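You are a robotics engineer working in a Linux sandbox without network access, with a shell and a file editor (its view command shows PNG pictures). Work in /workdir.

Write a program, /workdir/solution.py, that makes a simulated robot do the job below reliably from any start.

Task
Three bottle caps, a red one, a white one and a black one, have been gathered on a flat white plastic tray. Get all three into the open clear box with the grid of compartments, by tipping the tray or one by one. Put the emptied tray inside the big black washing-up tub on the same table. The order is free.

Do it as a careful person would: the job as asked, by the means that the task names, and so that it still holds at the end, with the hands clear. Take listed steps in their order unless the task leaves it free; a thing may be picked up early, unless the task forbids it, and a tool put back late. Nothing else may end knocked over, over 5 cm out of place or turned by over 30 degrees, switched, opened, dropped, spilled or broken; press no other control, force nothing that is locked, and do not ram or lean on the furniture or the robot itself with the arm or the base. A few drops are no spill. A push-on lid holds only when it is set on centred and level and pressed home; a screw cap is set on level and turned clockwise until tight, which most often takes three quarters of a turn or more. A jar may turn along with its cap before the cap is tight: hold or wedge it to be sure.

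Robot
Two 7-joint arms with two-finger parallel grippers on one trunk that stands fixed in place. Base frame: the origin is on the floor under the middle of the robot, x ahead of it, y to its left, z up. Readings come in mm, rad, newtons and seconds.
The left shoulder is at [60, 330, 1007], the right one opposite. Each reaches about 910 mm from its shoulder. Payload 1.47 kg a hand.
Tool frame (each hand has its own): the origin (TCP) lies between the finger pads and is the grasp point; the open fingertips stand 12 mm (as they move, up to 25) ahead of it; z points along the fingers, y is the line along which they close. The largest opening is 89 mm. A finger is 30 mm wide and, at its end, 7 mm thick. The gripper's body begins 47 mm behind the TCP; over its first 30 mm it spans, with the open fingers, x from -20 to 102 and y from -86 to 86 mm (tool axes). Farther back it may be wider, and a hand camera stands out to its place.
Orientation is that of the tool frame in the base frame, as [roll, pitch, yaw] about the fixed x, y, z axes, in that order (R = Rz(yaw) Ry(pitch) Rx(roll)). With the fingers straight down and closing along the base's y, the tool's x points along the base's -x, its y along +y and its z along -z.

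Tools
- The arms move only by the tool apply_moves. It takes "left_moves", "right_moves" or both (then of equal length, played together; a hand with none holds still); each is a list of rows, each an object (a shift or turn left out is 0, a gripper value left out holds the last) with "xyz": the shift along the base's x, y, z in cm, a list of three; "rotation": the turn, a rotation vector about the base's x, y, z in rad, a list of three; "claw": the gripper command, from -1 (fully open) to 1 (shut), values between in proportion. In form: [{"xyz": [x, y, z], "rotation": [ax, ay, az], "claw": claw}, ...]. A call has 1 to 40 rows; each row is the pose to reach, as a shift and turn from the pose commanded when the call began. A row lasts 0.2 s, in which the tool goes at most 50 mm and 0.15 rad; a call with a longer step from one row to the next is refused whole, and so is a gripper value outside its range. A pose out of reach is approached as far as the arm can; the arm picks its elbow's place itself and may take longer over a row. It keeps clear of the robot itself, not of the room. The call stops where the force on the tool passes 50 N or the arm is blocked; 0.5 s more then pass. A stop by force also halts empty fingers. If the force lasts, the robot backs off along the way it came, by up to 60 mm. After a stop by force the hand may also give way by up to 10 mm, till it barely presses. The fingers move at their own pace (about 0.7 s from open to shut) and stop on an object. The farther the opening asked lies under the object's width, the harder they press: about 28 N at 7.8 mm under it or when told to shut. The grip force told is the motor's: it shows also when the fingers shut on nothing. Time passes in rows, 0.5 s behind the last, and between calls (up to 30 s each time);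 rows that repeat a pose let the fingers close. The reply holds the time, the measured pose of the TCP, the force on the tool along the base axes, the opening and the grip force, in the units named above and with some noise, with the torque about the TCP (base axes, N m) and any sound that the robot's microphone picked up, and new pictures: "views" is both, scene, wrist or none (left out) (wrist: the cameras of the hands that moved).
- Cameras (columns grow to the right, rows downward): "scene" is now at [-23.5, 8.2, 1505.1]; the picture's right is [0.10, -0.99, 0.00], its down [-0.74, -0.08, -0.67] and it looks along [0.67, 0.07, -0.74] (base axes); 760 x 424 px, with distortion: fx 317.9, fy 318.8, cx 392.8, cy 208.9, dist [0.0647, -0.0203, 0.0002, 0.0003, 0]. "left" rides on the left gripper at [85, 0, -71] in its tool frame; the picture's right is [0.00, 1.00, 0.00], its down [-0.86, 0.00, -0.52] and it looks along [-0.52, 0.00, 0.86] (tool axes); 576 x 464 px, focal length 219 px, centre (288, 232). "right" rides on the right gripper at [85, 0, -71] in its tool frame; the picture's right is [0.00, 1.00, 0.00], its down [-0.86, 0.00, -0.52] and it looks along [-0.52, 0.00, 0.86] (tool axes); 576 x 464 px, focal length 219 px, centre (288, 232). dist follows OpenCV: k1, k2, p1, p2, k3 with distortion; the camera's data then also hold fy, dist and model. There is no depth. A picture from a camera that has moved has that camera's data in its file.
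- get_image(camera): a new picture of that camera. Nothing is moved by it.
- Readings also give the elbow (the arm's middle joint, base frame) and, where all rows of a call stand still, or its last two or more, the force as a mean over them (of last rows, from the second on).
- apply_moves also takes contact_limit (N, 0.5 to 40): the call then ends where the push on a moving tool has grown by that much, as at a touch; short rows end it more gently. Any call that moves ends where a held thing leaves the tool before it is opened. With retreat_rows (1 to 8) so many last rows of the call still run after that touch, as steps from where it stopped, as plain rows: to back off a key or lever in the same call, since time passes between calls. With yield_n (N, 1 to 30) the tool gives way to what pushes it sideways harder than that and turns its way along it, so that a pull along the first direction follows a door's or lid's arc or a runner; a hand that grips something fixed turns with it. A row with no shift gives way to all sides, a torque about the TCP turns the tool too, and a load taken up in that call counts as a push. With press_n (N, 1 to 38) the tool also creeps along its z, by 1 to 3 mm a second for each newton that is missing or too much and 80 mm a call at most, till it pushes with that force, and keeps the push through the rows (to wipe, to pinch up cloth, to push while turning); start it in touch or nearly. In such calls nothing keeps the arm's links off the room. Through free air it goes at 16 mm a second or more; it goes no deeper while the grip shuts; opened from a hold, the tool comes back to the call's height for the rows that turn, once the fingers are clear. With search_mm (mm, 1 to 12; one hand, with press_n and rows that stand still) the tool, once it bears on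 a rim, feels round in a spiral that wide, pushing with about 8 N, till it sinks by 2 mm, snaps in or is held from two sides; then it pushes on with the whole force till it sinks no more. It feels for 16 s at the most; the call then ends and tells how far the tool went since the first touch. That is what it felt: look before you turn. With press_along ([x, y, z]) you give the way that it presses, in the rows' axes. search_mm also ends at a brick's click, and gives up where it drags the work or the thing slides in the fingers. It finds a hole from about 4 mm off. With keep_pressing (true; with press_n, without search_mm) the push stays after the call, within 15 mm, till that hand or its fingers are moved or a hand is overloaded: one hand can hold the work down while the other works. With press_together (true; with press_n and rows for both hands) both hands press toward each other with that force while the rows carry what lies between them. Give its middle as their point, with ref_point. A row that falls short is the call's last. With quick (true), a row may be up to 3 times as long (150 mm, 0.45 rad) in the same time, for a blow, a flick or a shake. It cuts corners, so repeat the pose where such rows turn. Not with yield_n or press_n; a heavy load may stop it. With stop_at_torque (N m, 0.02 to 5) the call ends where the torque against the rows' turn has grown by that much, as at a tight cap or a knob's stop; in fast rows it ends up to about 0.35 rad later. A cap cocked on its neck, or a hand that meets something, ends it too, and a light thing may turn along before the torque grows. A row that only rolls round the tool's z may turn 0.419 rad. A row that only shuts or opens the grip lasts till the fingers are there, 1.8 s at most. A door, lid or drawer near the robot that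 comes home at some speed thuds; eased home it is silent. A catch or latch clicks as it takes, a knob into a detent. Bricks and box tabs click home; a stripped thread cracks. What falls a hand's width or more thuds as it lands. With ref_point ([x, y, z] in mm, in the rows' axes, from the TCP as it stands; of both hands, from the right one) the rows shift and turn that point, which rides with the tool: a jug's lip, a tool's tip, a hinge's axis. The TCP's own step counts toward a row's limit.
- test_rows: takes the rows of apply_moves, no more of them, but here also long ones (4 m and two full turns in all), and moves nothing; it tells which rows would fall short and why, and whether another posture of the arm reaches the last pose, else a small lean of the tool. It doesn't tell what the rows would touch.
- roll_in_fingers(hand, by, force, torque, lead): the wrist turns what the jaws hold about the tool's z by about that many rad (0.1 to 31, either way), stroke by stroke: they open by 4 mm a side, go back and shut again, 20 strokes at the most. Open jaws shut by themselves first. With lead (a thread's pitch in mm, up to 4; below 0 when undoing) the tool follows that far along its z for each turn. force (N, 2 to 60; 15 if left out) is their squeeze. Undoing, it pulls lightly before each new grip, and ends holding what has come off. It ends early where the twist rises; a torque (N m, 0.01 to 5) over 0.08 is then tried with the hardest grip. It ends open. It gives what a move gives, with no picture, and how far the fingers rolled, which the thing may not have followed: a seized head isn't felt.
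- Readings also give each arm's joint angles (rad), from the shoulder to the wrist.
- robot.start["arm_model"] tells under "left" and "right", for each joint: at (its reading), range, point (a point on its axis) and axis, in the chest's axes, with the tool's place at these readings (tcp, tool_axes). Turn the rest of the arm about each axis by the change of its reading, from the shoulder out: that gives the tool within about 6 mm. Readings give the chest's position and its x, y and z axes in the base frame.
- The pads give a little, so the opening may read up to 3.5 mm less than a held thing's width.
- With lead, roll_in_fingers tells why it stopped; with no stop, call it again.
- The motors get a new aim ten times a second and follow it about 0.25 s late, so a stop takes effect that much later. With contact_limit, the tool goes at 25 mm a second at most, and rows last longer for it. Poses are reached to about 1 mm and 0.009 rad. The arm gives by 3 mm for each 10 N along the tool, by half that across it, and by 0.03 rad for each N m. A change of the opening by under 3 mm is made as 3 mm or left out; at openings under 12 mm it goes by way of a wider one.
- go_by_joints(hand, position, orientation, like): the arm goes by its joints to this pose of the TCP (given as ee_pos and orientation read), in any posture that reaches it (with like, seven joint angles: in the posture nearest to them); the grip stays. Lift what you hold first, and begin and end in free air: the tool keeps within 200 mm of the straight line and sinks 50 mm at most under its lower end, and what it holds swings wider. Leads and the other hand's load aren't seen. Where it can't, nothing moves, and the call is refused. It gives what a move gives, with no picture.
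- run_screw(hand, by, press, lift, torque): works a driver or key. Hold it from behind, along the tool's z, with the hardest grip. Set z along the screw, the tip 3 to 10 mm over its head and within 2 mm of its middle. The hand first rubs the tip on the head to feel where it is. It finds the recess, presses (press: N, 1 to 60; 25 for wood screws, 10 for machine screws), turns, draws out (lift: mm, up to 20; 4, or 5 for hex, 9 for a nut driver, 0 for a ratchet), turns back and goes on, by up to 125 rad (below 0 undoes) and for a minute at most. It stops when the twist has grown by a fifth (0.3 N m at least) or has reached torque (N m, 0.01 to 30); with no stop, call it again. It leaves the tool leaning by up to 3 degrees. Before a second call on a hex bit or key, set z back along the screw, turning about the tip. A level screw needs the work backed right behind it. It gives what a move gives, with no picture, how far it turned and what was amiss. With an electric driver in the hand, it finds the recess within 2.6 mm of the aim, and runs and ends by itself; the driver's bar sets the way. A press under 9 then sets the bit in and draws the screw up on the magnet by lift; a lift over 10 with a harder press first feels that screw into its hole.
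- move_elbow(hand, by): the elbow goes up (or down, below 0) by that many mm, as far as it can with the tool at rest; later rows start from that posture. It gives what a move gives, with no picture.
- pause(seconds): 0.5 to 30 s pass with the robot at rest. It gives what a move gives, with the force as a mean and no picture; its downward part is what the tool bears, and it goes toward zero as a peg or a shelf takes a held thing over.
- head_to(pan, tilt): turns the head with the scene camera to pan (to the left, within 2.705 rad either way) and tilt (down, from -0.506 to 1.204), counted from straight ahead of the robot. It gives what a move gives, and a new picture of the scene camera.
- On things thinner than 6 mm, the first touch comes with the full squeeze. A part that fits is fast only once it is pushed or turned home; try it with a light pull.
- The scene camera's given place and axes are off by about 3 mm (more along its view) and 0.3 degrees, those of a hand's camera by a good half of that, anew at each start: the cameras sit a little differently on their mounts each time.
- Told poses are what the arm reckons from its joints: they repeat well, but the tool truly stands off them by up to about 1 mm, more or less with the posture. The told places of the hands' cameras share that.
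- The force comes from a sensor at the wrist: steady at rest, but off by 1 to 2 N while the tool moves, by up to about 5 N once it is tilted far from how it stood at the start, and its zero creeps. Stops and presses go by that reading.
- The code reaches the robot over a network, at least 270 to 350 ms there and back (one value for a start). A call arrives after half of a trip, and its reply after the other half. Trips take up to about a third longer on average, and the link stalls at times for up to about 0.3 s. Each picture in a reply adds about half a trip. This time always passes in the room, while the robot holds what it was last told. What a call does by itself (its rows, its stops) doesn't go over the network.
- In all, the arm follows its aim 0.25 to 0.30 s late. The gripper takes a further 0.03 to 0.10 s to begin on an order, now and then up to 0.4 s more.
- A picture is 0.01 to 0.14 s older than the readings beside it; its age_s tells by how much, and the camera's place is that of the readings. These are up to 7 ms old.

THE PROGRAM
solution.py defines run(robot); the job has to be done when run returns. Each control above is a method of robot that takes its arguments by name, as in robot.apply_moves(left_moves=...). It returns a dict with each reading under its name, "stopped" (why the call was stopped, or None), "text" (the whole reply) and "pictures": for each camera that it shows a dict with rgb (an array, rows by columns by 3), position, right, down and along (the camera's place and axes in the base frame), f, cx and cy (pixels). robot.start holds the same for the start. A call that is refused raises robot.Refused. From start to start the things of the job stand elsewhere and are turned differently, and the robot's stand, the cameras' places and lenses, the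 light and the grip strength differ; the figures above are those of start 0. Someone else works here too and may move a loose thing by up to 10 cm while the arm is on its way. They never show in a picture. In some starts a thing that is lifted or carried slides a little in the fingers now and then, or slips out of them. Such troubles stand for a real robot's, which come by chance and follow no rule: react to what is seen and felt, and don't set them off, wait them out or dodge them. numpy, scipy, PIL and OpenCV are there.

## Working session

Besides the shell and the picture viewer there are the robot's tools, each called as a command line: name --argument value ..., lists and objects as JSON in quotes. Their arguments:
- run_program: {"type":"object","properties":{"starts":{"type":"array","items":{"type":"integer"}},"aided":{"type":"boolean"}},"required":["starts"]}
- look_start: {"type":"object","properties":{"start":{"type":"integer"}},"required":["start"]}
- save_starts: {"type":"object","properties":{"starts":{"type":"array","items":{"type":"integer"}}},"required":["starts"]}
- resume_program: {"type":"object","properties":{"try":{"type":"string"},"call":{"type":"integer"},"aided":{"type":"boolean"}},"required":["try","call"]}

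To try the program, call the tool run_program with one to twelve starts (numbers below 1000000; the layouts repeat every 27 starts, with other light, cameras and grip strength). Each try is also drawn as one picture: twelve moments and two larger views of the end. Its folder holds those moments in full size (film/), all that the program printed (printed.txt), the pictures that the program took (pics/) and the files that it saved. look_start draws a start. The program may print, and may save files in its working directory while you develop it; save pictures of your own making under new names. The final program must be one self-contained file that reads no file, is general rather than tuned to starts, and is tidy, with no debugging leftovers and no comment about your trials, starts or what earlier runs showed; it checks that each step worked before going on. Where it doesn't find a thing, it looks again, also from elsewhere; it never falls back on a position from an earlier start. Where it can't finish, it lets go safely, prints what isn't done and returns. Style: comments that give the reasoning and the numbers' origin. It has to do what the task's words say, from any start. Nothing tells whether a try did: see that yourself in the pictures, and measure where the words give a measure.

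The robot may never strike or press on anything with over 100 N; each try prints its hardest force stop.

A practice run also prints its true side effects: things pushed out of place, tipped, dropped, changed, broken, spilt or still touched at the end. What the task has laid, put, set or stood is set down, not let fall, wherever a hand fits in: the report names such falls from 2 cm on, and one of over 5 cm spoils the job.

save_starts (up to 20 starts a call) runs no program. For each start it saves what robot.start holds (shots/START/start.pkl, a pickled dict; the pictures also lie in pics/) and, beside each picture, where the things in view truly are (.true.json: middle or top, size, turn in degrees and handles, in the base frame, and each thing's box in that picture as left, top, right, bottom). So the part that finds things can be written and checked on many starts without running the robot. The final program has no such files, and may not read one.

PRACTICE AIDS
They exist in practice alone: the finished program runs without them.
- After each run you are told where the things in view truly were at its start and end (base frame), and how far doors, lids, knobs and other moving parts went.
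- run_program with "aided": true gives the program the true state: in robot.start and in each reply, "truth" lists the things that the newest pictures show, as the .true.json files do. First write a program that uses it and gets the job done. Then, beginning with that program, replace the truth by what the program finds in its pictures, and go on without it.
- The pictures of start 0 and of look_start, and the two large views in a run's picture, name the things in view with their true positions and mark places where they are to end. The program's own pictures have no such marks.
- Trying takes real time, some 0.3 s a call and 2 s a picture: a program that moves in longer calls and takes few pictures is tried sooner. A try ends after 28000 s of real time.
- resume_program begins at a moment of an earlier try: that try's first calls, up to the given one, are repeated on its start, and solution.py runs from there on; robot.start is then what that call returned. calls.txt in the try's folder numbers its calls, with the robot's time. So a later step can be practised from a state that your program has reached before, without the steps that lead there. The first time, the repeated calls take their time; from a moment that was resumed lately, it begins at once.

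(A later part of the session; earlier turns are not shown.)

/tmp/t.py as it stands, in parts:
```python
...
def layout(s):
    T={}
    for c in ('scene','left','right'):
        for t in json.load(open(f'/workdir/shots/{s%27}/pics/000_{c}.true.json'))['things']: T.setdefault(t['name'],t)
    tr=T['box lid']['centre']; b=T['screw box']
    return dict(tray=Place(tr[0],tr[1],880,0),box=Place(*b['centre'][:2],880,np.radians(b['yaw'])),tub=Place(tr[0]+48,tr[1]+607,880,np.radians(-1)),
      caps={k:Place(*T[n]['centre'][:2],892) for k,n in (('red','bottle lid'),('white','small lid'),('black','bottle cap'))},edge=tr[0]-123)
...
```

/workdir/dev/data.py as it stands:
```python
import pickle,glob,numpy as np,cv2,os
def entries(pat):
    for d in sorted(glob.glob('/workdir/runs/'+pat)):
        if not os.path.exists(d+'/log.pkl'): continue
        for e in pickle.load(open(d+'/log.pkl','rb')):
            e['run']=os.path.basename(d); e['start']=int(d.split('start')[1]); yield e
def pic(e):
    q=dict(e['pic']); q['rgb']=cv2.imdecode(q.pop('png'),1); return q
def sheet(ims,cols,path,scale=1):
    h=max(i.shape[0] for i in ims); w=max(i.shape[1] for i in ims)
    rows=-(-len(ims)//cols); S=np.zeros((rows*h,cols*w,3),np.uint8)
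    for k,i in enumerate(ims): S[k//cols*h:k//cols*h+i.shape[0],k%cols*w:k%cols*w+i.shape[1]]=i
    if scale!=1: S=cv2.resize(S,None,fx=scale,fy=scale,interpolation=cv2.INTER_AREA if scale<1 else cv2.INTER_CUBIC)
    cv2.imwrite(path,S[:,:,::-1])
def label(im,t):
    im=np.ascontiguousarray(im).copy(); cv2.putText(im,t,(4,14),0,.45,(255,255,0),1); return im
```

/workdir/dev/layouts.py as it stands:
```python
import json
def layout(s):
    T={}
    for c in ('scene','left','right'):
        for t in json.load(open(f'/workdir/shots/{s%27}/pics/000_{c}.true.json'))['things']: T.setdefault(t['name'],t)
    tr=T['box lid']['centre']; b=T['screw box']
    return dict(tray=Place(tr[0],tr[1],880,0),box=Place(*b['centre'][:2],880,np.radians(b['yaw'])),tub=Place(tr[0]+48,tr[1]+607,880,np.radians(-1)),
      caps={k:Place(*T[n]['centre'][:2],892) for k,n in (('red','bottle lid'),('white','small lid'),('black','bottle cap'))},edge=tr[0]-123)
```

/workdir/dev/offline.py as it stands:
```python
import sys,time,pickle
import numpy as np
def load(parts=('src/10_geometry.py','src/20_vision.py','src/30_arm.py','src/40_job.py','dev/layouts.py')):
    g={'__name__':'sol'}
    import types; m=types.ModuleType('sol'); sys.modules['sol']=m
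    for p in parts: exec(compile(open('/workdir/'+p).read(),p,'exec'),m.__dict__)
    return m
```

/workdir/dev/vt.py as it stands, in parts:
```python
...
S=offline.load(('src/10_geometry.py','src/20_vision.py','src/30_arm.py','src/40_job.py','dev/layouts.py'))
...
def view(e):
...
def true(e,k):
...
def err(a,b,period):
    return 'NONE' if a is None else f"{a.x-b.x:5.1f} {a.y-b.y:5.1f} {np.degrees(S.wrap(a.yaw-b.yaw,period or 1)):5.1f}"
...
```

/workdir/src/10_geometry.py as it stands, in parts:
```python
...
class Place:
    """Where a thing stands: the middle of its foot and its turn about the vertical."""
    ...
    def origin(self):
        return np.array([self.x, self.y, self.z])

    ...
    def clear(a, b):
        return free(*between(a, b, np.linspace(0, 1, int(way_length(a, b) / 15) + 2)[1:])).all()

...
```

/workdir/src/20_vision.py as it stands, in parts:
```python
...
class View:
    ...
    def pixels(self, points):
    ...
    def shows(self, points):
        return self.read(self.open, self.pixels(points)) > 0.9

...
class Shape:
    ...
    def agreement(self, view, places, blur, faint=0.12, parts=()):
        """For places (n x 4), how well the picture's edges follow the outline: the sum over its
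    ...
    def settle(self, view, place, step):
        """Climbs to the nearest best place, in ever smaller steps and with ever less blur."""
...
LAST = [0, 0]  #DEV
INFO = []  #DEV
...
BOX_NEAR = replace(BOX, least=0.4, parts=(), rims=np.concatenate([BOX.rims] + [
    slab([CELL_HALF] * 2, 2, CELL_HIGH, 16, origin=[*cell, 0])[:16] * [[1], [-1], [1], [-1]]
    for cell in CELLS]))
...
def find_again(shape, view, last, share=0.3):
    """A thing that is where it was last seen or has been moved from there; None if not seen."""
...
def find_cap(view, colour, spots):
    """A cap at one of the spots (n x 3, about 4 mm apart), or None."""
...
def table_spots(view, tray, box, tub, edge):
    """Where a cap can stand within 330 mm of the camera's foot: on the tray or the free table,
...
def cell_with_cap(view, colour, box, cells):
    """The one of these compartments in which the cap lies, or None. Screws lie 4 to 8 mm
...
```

View /tmp/o.png

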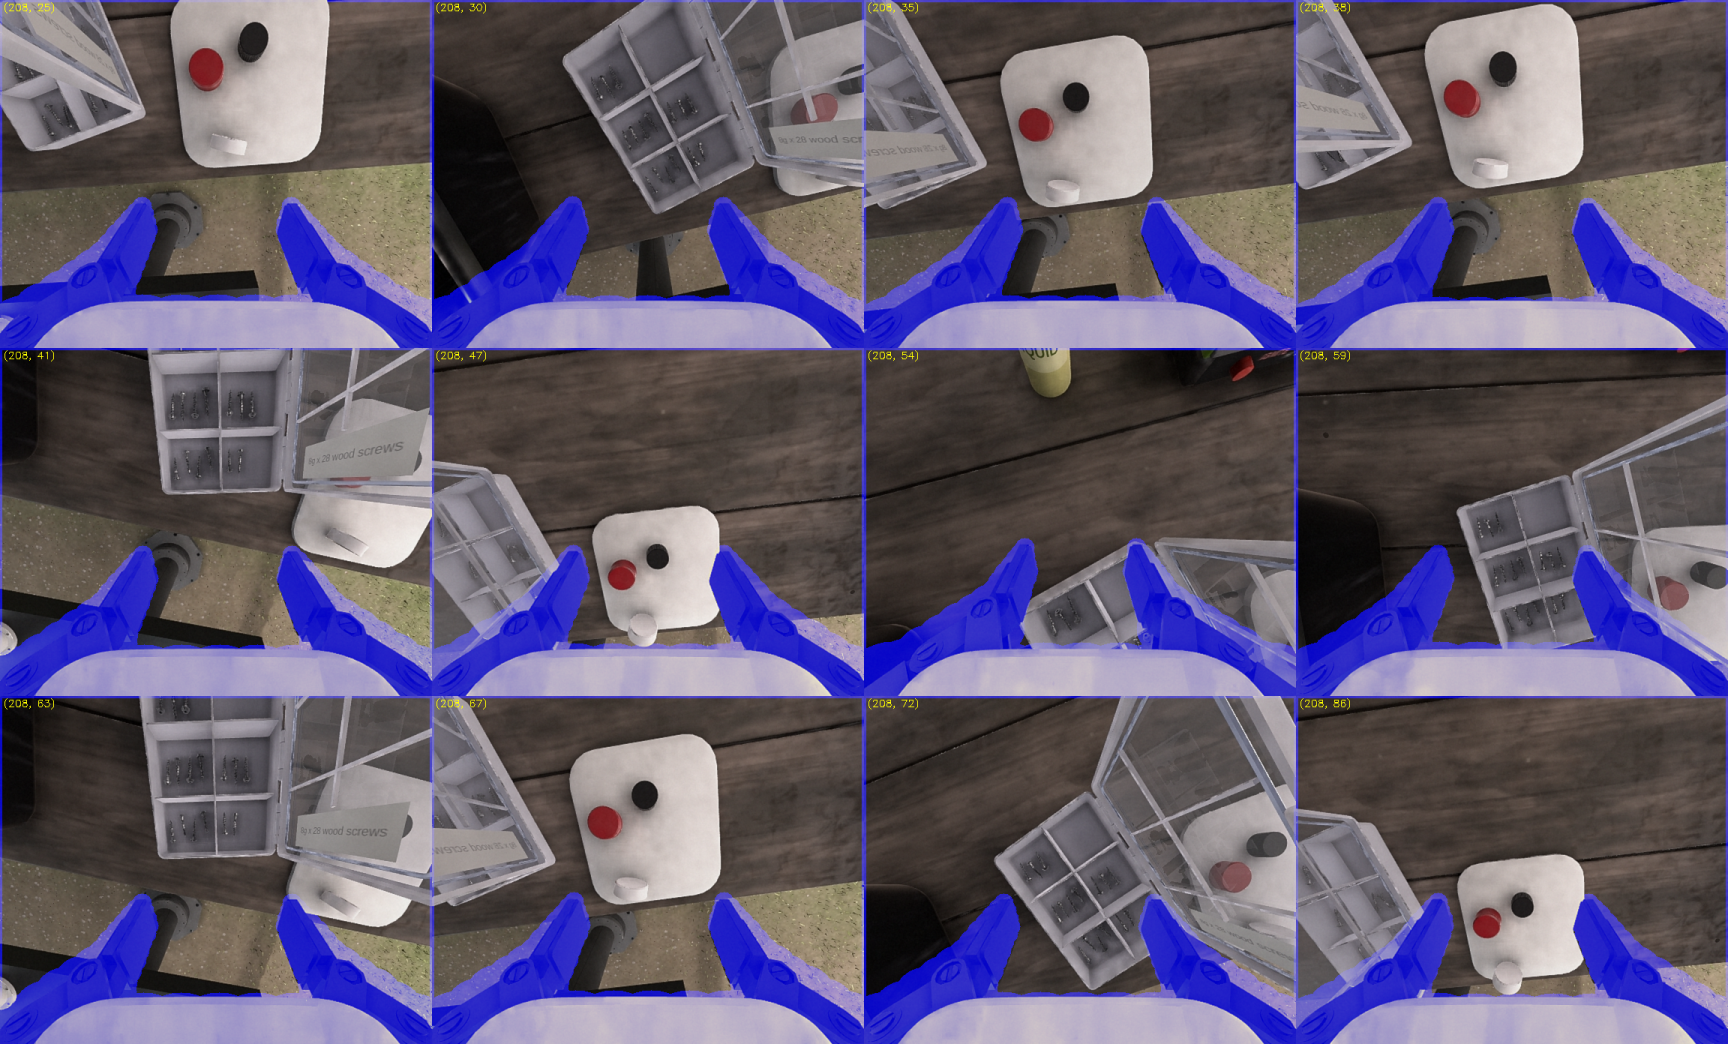

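```bash
cd /workdir && cat > /tmp/b8.py <<'E'
import sys; sys.path.insert(0,'/workdir/dev')
from vt import *
for e in entries('021_start208'):
    if 'search_cap' not in e['why'] or e['n']>204: continue
    v=view(e); b=true(e,'box'); t=true(e,'tray'); L=S.layout(208)
    S.LAST[:]=[0,0]
    r=S.find_again(S.BOX_NEAR,v,b,.5); l=np.round(S.LAST[:2],2).tolist()
    u=S.BOX_NEAR.settle(v,np.r_[b.origin,b.yaw],4.); f,s,c=S.BOX_NEAR.agreement(v,u[None],1.)
    tr=S.find_again(S.TRAY,v,t,.5)
    S.INFO.clear()
    w=S.find_cap(v,'white',S.table_spots(v,t,b,L['tub'],S.Place(L['edge'],0,880)))
    cell=S.cell_with_cap(v,'white',b,list(range(6)))
    print(e['n'],'box',err(r,b,2*np.pi),l,'true',(f/np.maximum(s,1)).round(2).tolist(),(s/c).round(2).tolist(),'tray',err(tr,t,np.pi),'white',w and w.origin.round(),[i[1] for i in S.INFO],cell)
print(e['truth']['small lid'])
E
python3 /tmp/b8.py
```

```text
25 box NONE [0, 0] true [0.62] [0.42] tray  -2.5   1.5   0.0 white None [] None
30 box  -2.0  -1.0   0.4 [0.91, 0.65] true [0.91] [0.65] tray  -1.0   2.5  -0.2 white None [] None
35 box NONE [0, 0] true [0.49] [0.42] tray  -1.5   1.0   0.0 white None [] None
38 box NONE [0, 0] true [0.69] [0.36] tray  -2.5   0.5   0.0 white None [] None
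41 box -71.2 -19.9   0.7 [0.47, 0.56] true [0.78] [0.48] tray  -2.0   2.0  -0.5 white None [] None
47 box NONE [0, 0] true [0.53] [0.42] tray   0.0   1.0  -0.2 white [ 731. -282.  880.] [] None
59 box  -1.0  -1.0   0.4 [0.88, 0.58] true [0.88] [0.58] tray NONE white None [] None
63 box  -1.5  -2.0   0.4 [0.79, 0.55] true [0.79] [0.55] tray  -1.5   2.0   0.0 white None [] None
67 box NONE [0, 0] true [0.46] [0.43] tray  -2.0   0.5   0.2 white None [] None
72 box  -1.0  -1.0   0.4 [0.93, 0.69] true [0.92] [0.69] tray NONE white None [] None
75 box  68.6  15.8   0.6 [0.5, 0.6] true [0.86] [0.45] tray NONE white None [] None
78 box -71.2 -19.9   0.7 [0.53, 0.56] true [0.79] [0.47] tray  -2.0   2.5   0.0 white None [] None
81 box  -1.0  -2.5   0.4 [0.86, 0.52] true [0.86] [0.52] tray NONE white None [] None
86 box NONE [0, 0] true [0.47] [0.43] tray   0.0   1.0  -0.2 white [ 731. -282.  880.] [] None
90 box NONE [0, 0] true [0.28] [0.43] tray   0.0   0.5   0.0 white None [] None
96 box  -1.5  -1.5   0.4 [0.85, 0.73] true [0.85] [0.73] tray  -0.5  -3.0   0.5 white None [] None
101 box NONE [0, 0] true [0.5] [0.42] tray  -1.5   0.5   0.0 white None [] None
105 box NONE [0, 0] true [0.49] [0.42] tray   0.0   0.5   0.0 white [ 731. -283.  880.] [] None
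162 box NONE [0, 0] true [0.55] [0.42] tray  -2.0   0.5   0.0 white None [] None
167 box  -1.5  -1.5   0.6 [0.89, 0.73] true [0.89] [0.73] tray  -0.5  -2.5   0.2 white None [] None
171 box NONE [0, 0] true [0.53] [0.42] tray  -1.5   0.5   0.0 white None [] None
174 box NONE [0, 0] true [0.66] [0.37] tray  -2.5   0.5   0.0 white None ['ws'] 2
177 box NONE [0, 0] true [0.43] [0.4] tray   0.0   1.0  -0.5 white None [] None
180 box NONE [0, 0] true [0.98] [0.05] tray  -2.0  -1.0  -0.2 white None [] None
183 box -71.2 -19.9   0.7 [0.5, 0.56] true [0.79] [0.47] tray  -2.0   2.0   0.0 white None [] None
190 box NONE [0, 0] true [0.0] [0.0] tray NONE white None [] None
196 box  -0.5  -1.0   0.4 [0.94, 0.65] true [0.94] [0.65] tray  -0.5  -2.0  -0.2 white None [] None
199 box  -1.5  -2.5   0.4 [0.85, 0.52] true [0.85] [0.52] tray NONE white None [] None
202 box  68.6  15.8   0.7 [0.54, 0.6] true [0.89] [0.43] tray NONE white None [] None
{'name': 'small lid', 'centre': [594.0, -404.0, 915.0], 'size': [46.0, 46.0, 16.0], 'yaw': -102.0, 'tilt': 90, 'foot_top_z': [883.0, 947.0]}
```

```bash
cd /workdir && cat > /tmp/c1.py <<'E'
import sys; sys.path.insert(0,'/workdir/dev')
from vt import *
import collections
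C=collections.Counter(); pos=[]
for e in entries('0[12]*'):
    t=e['truth'].get('small lid')
    if e['cam']=='right' and t and 'small lid' in e['fresh'] and 60<t['tilt']<120 and e['rd']['right_grasp_force']<5:
        C[e['run'],tuple(t['centre']),t['tilt']]+=1; pos.append(e)
print(C); pickle.dump(pos,open('/tmp/side.pkl','wb'))
ims=[]
for e in pos:
    v=view(e); x,y=v.pixels(np.array(e['truth']['small lid']['centre'])).astype(int)
    if v.shows(np.array([e['truth']['small lid']['centre']]))[0] and 40<x<536 and 40<y<424:
        ims.append(label(cv2.resize(pic(e)['rgb'][y-40:y+40,x-40:x+40],None,fx=2.5,fy=2.5,interpolation=cv2.INTER_CUBIC),f"{e['start']} {e['n']}"))
sheet(ims,8,'/tmp/o.png')
E
python3 /tmp/c1.py; cat /tmp/a4.py
```

```text
Counter({('021_start208', (589.0, -385.0, 915.0), 90): 37, ('021_start208', (594.0, -404.0, 915.0), 90): 6, ('014_start54', (612.0, -265.0, 915.0), 90): 4})
# cap detectors against truth; prints only troubles, then statistics
import sys; sys.path.insert(0,'/workdir/dev')
from vt import *
import collections
from multiprocessing import Pool
def info():
    if not S.INFO: return ('top',S.LAST[0],0,0,0,0)
    i=max(S.INFO); return (i[1],i[2],*i[4:])
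def one(e):
    v=view(e); res=[]
    tray,box,tub,edge=(true(e,k) for k in('tray','box','tub','edge'))
    cells=e['why'][0]=='put_cap'
    if cells and e['rd']['right_grasp_force']>5: return res
    spots=S.table_spots(v,tray,box,tub,edge)
    for c in S.CAPS:
        if NAMES[c] not in e['truth']: continue
        b=true(e,c); T=e['truth'][NAMES[c]]; inbox=S.within(box,S.BOX_HALF,b.origin); vis=NAMES[c] in e['fresh'] and v.shows(b.origin+[0,0,12])
        S.INFO.clear()
        if cells:
            k=int(np.argmin(np.abs(S.CELLS-box.to_local(b.origin)[:2]).max(1))) if inbox else None
            a=S.cell_with_cap(v,c,box,list(range(6)))
            kind='ok' if a==k and k is not None else 'false' if a is not None else 'miss' if inbox and vis else None
            res.append((c,'cell',kind,info(),e['start'],e['n'],e['run'],''))
        else:
            a=S.find_cap(v,c,spots)
            kind='ok' if a and not inbox and a.apart(b)<8 else ('false' if vis or inbox else 'false?') if a else 'miss' if vis and not inbox else None
            res.append((c,('tray' if b.z>886 else 'table')+str(int(round(T.get('tilt',0)/90)*90)),kind,info(),e['start'],e['n'],e['run'],err(a,b,0)[:12] if a else ''))
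    return res
E=[e for pat in sys.argv[1:] for e in entries(pat) if e['cam']=='right' and e['truth'] and e['why'][0] in('look_down_at','take_cap','put_cap','_run_module_as_main')]
R=[r for rs in Pool(2).map(one,E) for r in rs if r[2]]
pickle.dump(R,open('/tmp/R.pkl','wb'))
G=collections.defaultdict(list)
for r in R: G[r[0],r[1],r[2],r[3][0] if r[2]!='miss' else ''].append(r)
for k in sorted(G):
    a=np.array([r[3][1:] for r in G[k]],float)
    print(*k,len(a),'' if k[2]=='miss' else ' '.join(f"[{lo:.2f} {hi:.2f}]" for lo,hi in zip(a.min(0),a.max(0))), [(r[4],r[5]) for r in G[k]][:8] if k[2]!='ok' else '')
```

View /tmp/o.png

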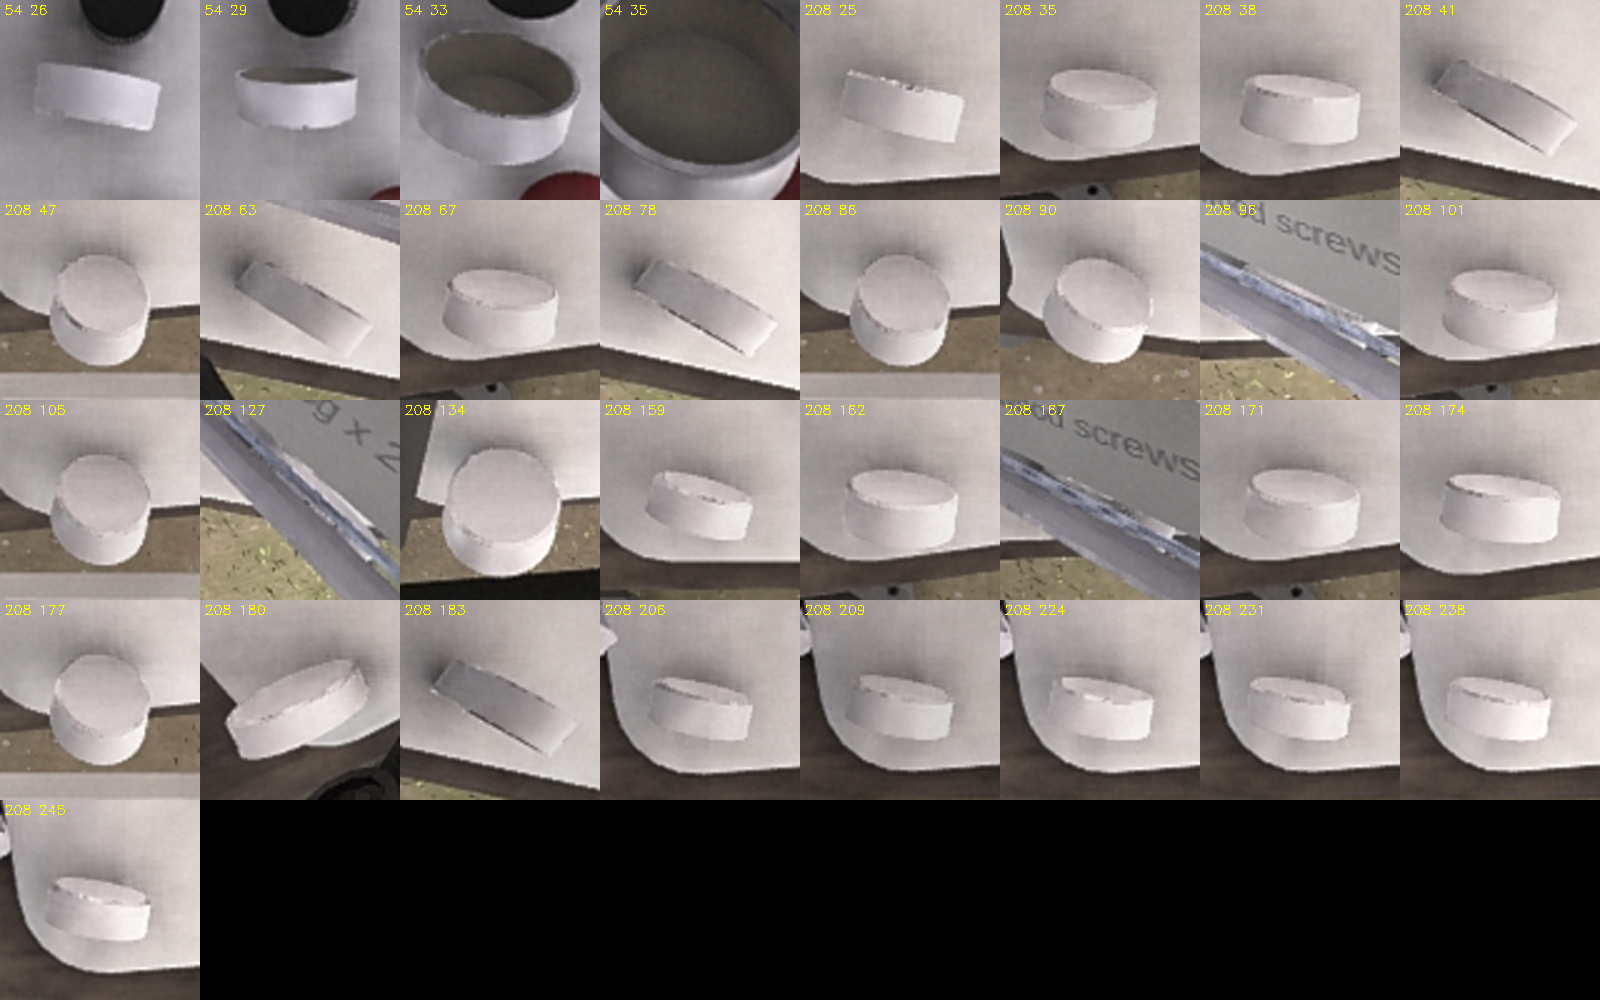

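```bash
cd /workdir; cat build.sh; wc -l src/*; cat src/00_head.py src/10_geometry.py
```

```text
#!/bin/bash
# build.sh spy|faults|final
cd /workdir
if [ "$1" = final ]; then cat src/00_head.py src/10_geometry.py src/20_vision.py src/30_arm.py src/40_job.py | grep -v '#DEV$' > solution.py
else cat src/00_head.py src/10_geometry.py src/20_vision.py src/30_arm.py src/40_job.py dev/spy.py > solution.py; fi
[ "$1" = faults ] && cat dev/faults.py >> solution.py
python3 -m py_compile solution.py && wc -l solution.py
    8 src/00_head.py
  291 src/10_geometry.py
  409 src/20_vision.py
  152 src/30_arm.py
  674 src/40_job.py
 1534 total
"""Puts three bottle caps from a tray into a compartment box, then the tray into a tub.

The right hand takes the caps one by one and sets each into a compartment of its own.
The tray is too flat and too wide to be gripped where it lies, so the right hand slides
it part way over the table's edge. There the left hand takes it by its faces, carries
it over the table and lets it down in the tub. Each step looks before it acts and
checks afterwards; after a setback the hands are made safe and the robot looks again.
"""
import heapq
from dataclasses import dataclass, replace
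from itertools import compress, product

import cv2
import numpy as np
from scipy.spatial import cKDTree
from scipy.spatial.transform import Rotation

# ----------------------------------------------------------------------------
# The things, by their measured sizes. Lengths are in mm, angles in rad.
# ----------------------------------------------------------------------------
TRAY_HALF = np.array([102.0, 92.0])     # 204 x 184
TRAY_CORNER, TRAY_THICK = 43.0, 12.0
BOX_HALF = np.array([107.5, 72.5])      # its lid is hinged on the +y side
BOX_CORNER, BOX_HIGH = 8.0, 38.0
CELLS = np.array([[u, v] for v in (-35.5, 35.0) for u in (-70.0, 0.0, 70.0)])    # its compartments
CELL_HALF, CELL_HIGH = 33.5, 35.0
LID_LEAN, LID_LONG, LID_THICK = np.radians(6), 147.0, 12.0
HINGE = np.array([0.0, 74.5, 39.0])
LATCH_HALF = np.array([37.0, 19.0])     # a flap on the lid's free edge
TUB_HALF = np.array([148.5, 180.0])     # outside of the rim
TUB_MOUTH = np.array([136.0, 166.5])    # inside of the rim
TUB_FOOT = np.array([107.0, 137.0])     # the flat part of its floor
TUB_CORNER, TUB_HIGH, TUB_FLOOR = 50.0, 135.0, 4.0
CAPS = {"white": (46.0, 16.0), "red": (42.0, 20.0), "black": (32.0, 20.0)}  # across, high
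TABLE_GUESS = 880.0     # height of the table top, till it is felt
FREE_STRIP = 430.0      # the stove and the bottles begin this far behind the table's edge
MOVED = 110.0           # someone may move a loose thing by 100

# ----------------------------------------------------------------------------
# The robot, from its description and its arm model.
# ----------------------------------------------------------------------------
SHOULDER = {"left": np.array([60.0, 330.0, 1007.0]), "right": np.array([60.0, -330.0, 1007.0])}
UPPER_ARM, FOREARM = 297.7, 351.2
FOREARM_KINK = 0.2225                   # between the elbow-wrist line and the axis of joint 5
WRIST_BACK, WRIST_ASIDE = 247.0, 76.0   # joint 6 from the TCP: back along the tool, then across
FOLDED, STRETCH = 260.0, 634.0          # shoulder to joint 6; a straight arm is 15 mm longer
LINK_RADIUS = 44.0                      # of the wrist and the forearm's underside
ROLL_LIMIT = 2.8                        # joint 7 ends at 3.05
CAMERA_AT = np.array([85.0, 0.0, -71.0])    # in the tool's frame
OPEN = 89.0
RIGHT_SHOULDER_BLOCK = (np.array([60.0, -330.0, 900.0]), np.eye(3), np.array([75.0, 75.0, 200.0]))
UP = np.array([0.0, 0.0, 1.0])
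FINGERS_DOWN = np.diag([1.0, -1.0, -1.0])   # camera on the far side: joint 7 in mid-range


def turn(vector):
    return Rotation.from_rotvec(vector).as_matrix()


def about_z(angle):
    return turn(UP * angle)


def unit(v):
    return v / np.maximum(np.linalg.norm(v, axis=-1, keepdims=True), 1e-9)


def wrap(angle, period=2 * np.pi):
    return (angle + period / 2) % period - period / 2


def hand_down(yaw, tilt=0.0):
    """Fingers down, camera toward `yaw`, fingertips tilted that way; the pads stay upright."""
    return about_z(yaw) @ turn([0.0, -tilt, 0.0]) @ FINGERS_DOWN


def tip_ahead(width):
    """How far the fingertips stand ahead of the TCP: they swing forward as they close."""
    return float(np.interp(width, [0, 12, 32, 49, 70, 89], [25, 25, 24, 22, 18, 12]))


@dataclass(frozen=True)
class Place:
    """Where a thing stands: the middle of its foot and its turn about the vertical."""
    x: float
    y: float
    z: float
    yaw: float = 0.0

    @property
    def origin(self):
        return np.array([self.x, self.y, self.z])

    @property
    def axes(self):
        return about_z(self.yaw)

    def to_base(self, local):
        return self.origin + np.asarray(local, float) @ self.axes.T

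    def to_local(self, points):
        return (np.asarray(points, float) - self.origin) @ self.axes

    def shifted(self, by):
        return Place(*(self.origin + by), self.yaw)

    def apart(self, other):
        return float(np.hypot(self.x - other.x, self.y - other.y))


def outline(half, corner, count):
    """Points round a rectangle with rounded corners, evenly spaced, and their outward normals."""
    angle = (np.arange(240) + 0.5) * 2 * np.pi / 240
    normal = np.c_[np.cos(angle), np.sin(angle)]
    dense = np.sign(normal) * (half - corner) + corner * normal
    dense, angle = np.vstack([dense, dense[:1]]), np.r_[angle, angle[0] + 2 * np.pi]
    run = np.r_[0, np.cumsum(np.linalg.norm(np.diff(dense, axis=0), axis=1))]
    at = (np.arange(count) + 0.5) * run[-1] / count
    x, y, a = (np.interp(at, run, v) for v in (dense[:, 0], dense[:, 1], angle))
    return np.c_[x, y, 0 * x], np.c_[np.cos(a), np.sin(a), 0 * a]


# ----------------------------------------------------------------------------
# Keeping clear. The robot avoids only itself, so the hand and forearm are
# modelled as balls (x, y, z, radius) and the room as blocks.
# ----------------------------------------------------------------------------
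def finger_balls(width):
    tip = tip_ahead(width)
    balls = []
    for side in (-1, 1):
        balls += [(x, side * (width / 2 + 3.5), tip - 3.5, 3.5) for x in (-12, 0, 12)]
        balls += [(x, side * (width / 2 + 6), tip - back, 6)
                  for x in (-9.5, 9.5) for back in (16, 28, 40)]
    return np.array(balls)


def body_balls(width):
    """The hand behind its fingers, as outlined in side views from the other hand's camera."""
    tip = tip_ahead(width)
    balls = [(90, 0, -83, 22), (62, 0, -106, 12),           # camera and its stalk
             (-42, 0, -92, 20), (-42, 0, -108, 20),         # cable block opposite to it
             (0, -45, -163, 10)]                            # plug on the flange
    balls += [(0, 0, z, 41) for z in (-140, -170, -200)]
    balls += [(2, y, z, 30) for y in (-23, 0, 23) for z in (-77, -100, -125)]
    for side in (-1, 1):
        root = np.array([0, side * (width / 2 + 8), tip - 45])
        knee = np.array([0, side * (44 + 0.375 * width), -37 - 0.32 * width])
        balls += [(*(root + k * (knee - root)), 11) for k in (0, 0.33, 0.67, 1)]
        balls += [(x, side * 42, -58, 11) for x in (-12, 18)]
    return np.array(balls)


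def hand_balls(width):
    return np.vstack([finger_balls(width), body_balls(width)])


def sight_balls(width):
    """What hides things from the hand's own camera: fingers, linkage and the body's front."""
    tip = tip_ahead(width)
    balls = [(x, side * (width / 2 + 4 + 0.08 * back), tip - back, 5 + 0.08 * back)
             for side in (-1, 1) for x in (-11, -4, 4, 11) for back in np.arange(3, 50, 6)]
    for side in (-1, 1):
        root = np.array([0, side * (width / 2 + 8), tip - 45])
        knee = np.array([0, side * (44 + 0.375 * width), -37 - 0.32 * width])
        balls += [(*(root + k * (knee - root) + [x, 0, 0]), 12) for k in np.linspace(0, 1, 8) for x in (-8, 8)]
    balls += [(22, y, -58 - back, 14) for y in range(-50, 51, 10) for back in (0, 12)]
    return np.array(balls)


def posture(hand, p, R):
    """For tool poses (n x 3, n x 3 x 3), with the elbow up: the middles of balls for wrist and
    forearm, the turn of joint 7, and the reach that is left (below 0 where the arm can't get).
    Joint 6 lies off the tool's axis, toward the forearm, so it and the elbow are found by turns."""
    shoulder, z = SHOULDER[hand], R[:, :, 2]
    flange = p - WRIST_BACK * z
    forearm = unit(flange - shoulder)
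    for _ in range(4):
        bend = np.sum(forearm * z, axis=1, keepdims=True)
        aside = -unit(forearm - bend * z)
        wrist = flange + WRIST_ASIDE * aside
        span = np.linalg.norm(wrist - shoulder, axis=1, keepdims=True)
        out = (wrist - shoulder) / span
        over = unit(UP - out * out[:, 2:])
        along = np.clip((span ** 2 + UPPER_ARM ** 2 - FOREARM ** 2) / (2 * span), 0, UPPER_ARM)
        elbow = shoulder + along * out + np.sqrt(UPPER_ARM ** 2 - along ** 2) * over
        line = unit(wrist - elbow)
        forearm = np.cos(FOREARM_KINK) * line + np.sin(FOREARM_KINK) * np.cross(
            np.cross(over, out), line)
    roll = np.arccos(np.clip(-np.sum(aside * R[:, :, 0], axis=1), -1, 1))
    reach = np.minimum.reduce([STRETCH - span[:, 0], span[:, 0] - FOLDED,     # angles scaled to mm
                               100 * (ROLL_LIMIT - roll), 500 * (0.95 - bend[:, 0])])
    hinge = np.cross(z, aside)
    centres = [flange + 12 * z, flange + 30 * z + 35 * aside, wrist + 45 * hinge, wrist - 45 * hinge]
    centres += [wrist + k * (elbow - wrist) for k in np.linspace(0, 1, 7)]
    return np.stack(centres, axis=1), roll, reach


def roll_of(hand, p, R):
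    return posture(hand, p, R)[1]


def block(place, centre, half, lean=0.0):
    return place.to_base(centre), place.axes @ turn([-lean, 0.0, 0.0]), np.array(half, float)


def lid_blocks(box):
    """The open lid, and the latch that stands up from its free edge."""
    slope = turn([-LID_LEAN, 0.0, 0.0])
    return [block(box, HINGE + slope @ [0, LID_THICK / 2, LID_LONG / 2],
                  [BOX_HALF[0] + 1, LID_THICK / 2 + 2, LID_LONG / 2 + 2], LID_LEAN),
            block(box, HINGE + slope @ [0, -1, LID_LONG + LATCH_HALF[1]], [LATCH_HALF[0], 12, LATCH_HALF[1]])]


def upright_block(place, half, high):
    return block(place, [0, 0, high / 2], [*half, high / 2])


def gaps(hand, p, R, balls, blocks):
    """A row for each pose: the reach that is left, then the arm's gap to each block."""
    links, _, reach = posture(hand, p, R)
    centres = np.concatenate([p[:, None] + balls[:, :3] @ R.transpose(0, 2, 1), links], axis=1)
    radii = np.r_[balls[:, 3], np.full(links.shape[1], LINK_RADIUS)]
    columns = [reach]
    for middle, axes, half in blocks:
        beyond = np.abs((centres - middle) @ axes) - half
        distance = np.linalg.norm(np.maximum(beyond, 0), axis=2) + np.minimum(beyond.max(axis=2), 0)
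        columns.append((distance - radii).min(axis=1))
    return np.stack(columns, axis=1)


def clearance(hand, p, R, balls, blocks):
    """The least gap between the arm and the blocks at each pose; -1000 where it can't get."""
    table = gaps(hand, p, R, balls, blocks)
    return np.where(table[:, 0] > 0, table[:, 1:].min(axis=1, initial=1000), -1000.0)


def between(a, b, share):
    """Poses on the straight way from pose a to pose b."""
    share = np.asarray(share, float)[:, None]
    swing = Rotation.from_matrix(b[1] @ a[1].T).as_rotvec()
    return a[0] + share * (b[0] - a[0]), turn(share * swing) @ a[1]


def way_length(a, b):
    """Shift or turn, whichever takes longer; a row allows 333 mm of shift for 1 rad of turn."""
    angle = np.arccos(np.clip((np.sum(a[1] * b[1]) - 1) / 2, -1, 1))
    return max(np.linalg.norm(b[0] - a[0]), 333 * angle)


def route(hand, start, goal, balls, blocks, margin, allowed=None, seed=0):
    """A clear way from start to goal as a list of poses, or None. If the straight way is
    blocked, poses are drawn round it, each is joined to its neighbours, and the shortest chain
    of clear joins is taken. Where an end is closer to a block than `margin`, the way may be
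    so near that end, too, but only to that block. `allowed` is a further test for the poses."""
    ends = [(p, gaps(hand, p[None], R[None], balls, blocks)) for p, R in (start, goal)]
    wanted = np.r_[0, np.full(len(blocks), margin)]
    if ends[1][1].min() < -12:      # well out of reach, or inside something
        return None

    def free(p, R):
        need = np.minimum(*(gap - 1.5 + 0.1 * np.linalg.norm(p - end, axis=1)[:, None] for end, gap in ends))
        roomy = np.all(gaps(hand, p, R, balls, blocks) >= np.minimum(need, wanted), axis=1)
        return roomy & allowed(p, R) if allowed else roomy

    def clear(a, b):
        return free(*between(a, b, np.linspace(0, 1, int(way_length(a, b) / 15) + 2)[1:])).all()

    if clear(start, goal):
        return [goal]
    draw = np.random.default_rng(seed)
    p, R = between(start, goal, np.clip(draw.uniform(-0.3, 1.3, 5000), 0, 1))
    spread = draw.uniform(0.05, 1, (len(p), 1))
    p = p + spread * draw.uniform([-300, -220, -40], [180, 220, 280], p.shape)
    R = turn(spread * draw.normal(0, [0.25, 0.25, 0.6], p.shape)) @ R
    stops = [start, goal] + list(compress(zip(p, R), free(p, R)))[:1200]
    # Two turns that differ by 1 rad lie 1.4 apart as matrices; it counts as 333 mm.
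    spots = np.array([np.r_[p, 235 * R.ravel()] for p, R in stops])
    neighbours = cKDTree(spots).query(spots, min(24, len(stops)))
    came_from, queue = {}, [(0.0, 0.0, 0, 0)]
    while queue and 1 not in came_from:     # A*; a join is tested only when its turn comes
        _, length, here, before = heapq.heappop(queue)
        if here in came_from or (here and not clear(stops[before], stops[here])):
            continue
        came_from[here] = before
        left = np.linalg.norm(spots - spots[1], axis=1)
        for apart, there in [*zip(neighbours[0][here], neighbours[1][here]), (left[here], 1)]:
            if there not in came_from:
                heapq.heappush(queue, (length + apart + 1.5 * left[there], length + apart, there, here))
    if 1 not in came_from:
        return None
    chain = [1]
    while chain[0]:
        chain.insert(0, came_from[chain[0]])
    way = []
    while len(chain) > 1:       # skip every stop that can be skipped
        far = next(k for k in range(len(chain) - 1, 0, -1) if k == 1 or clear(stops[chain[0]], stops[chain[k]]))
        chain = chain[far:]
        way.append(stops[chain[0]])
    return way
```

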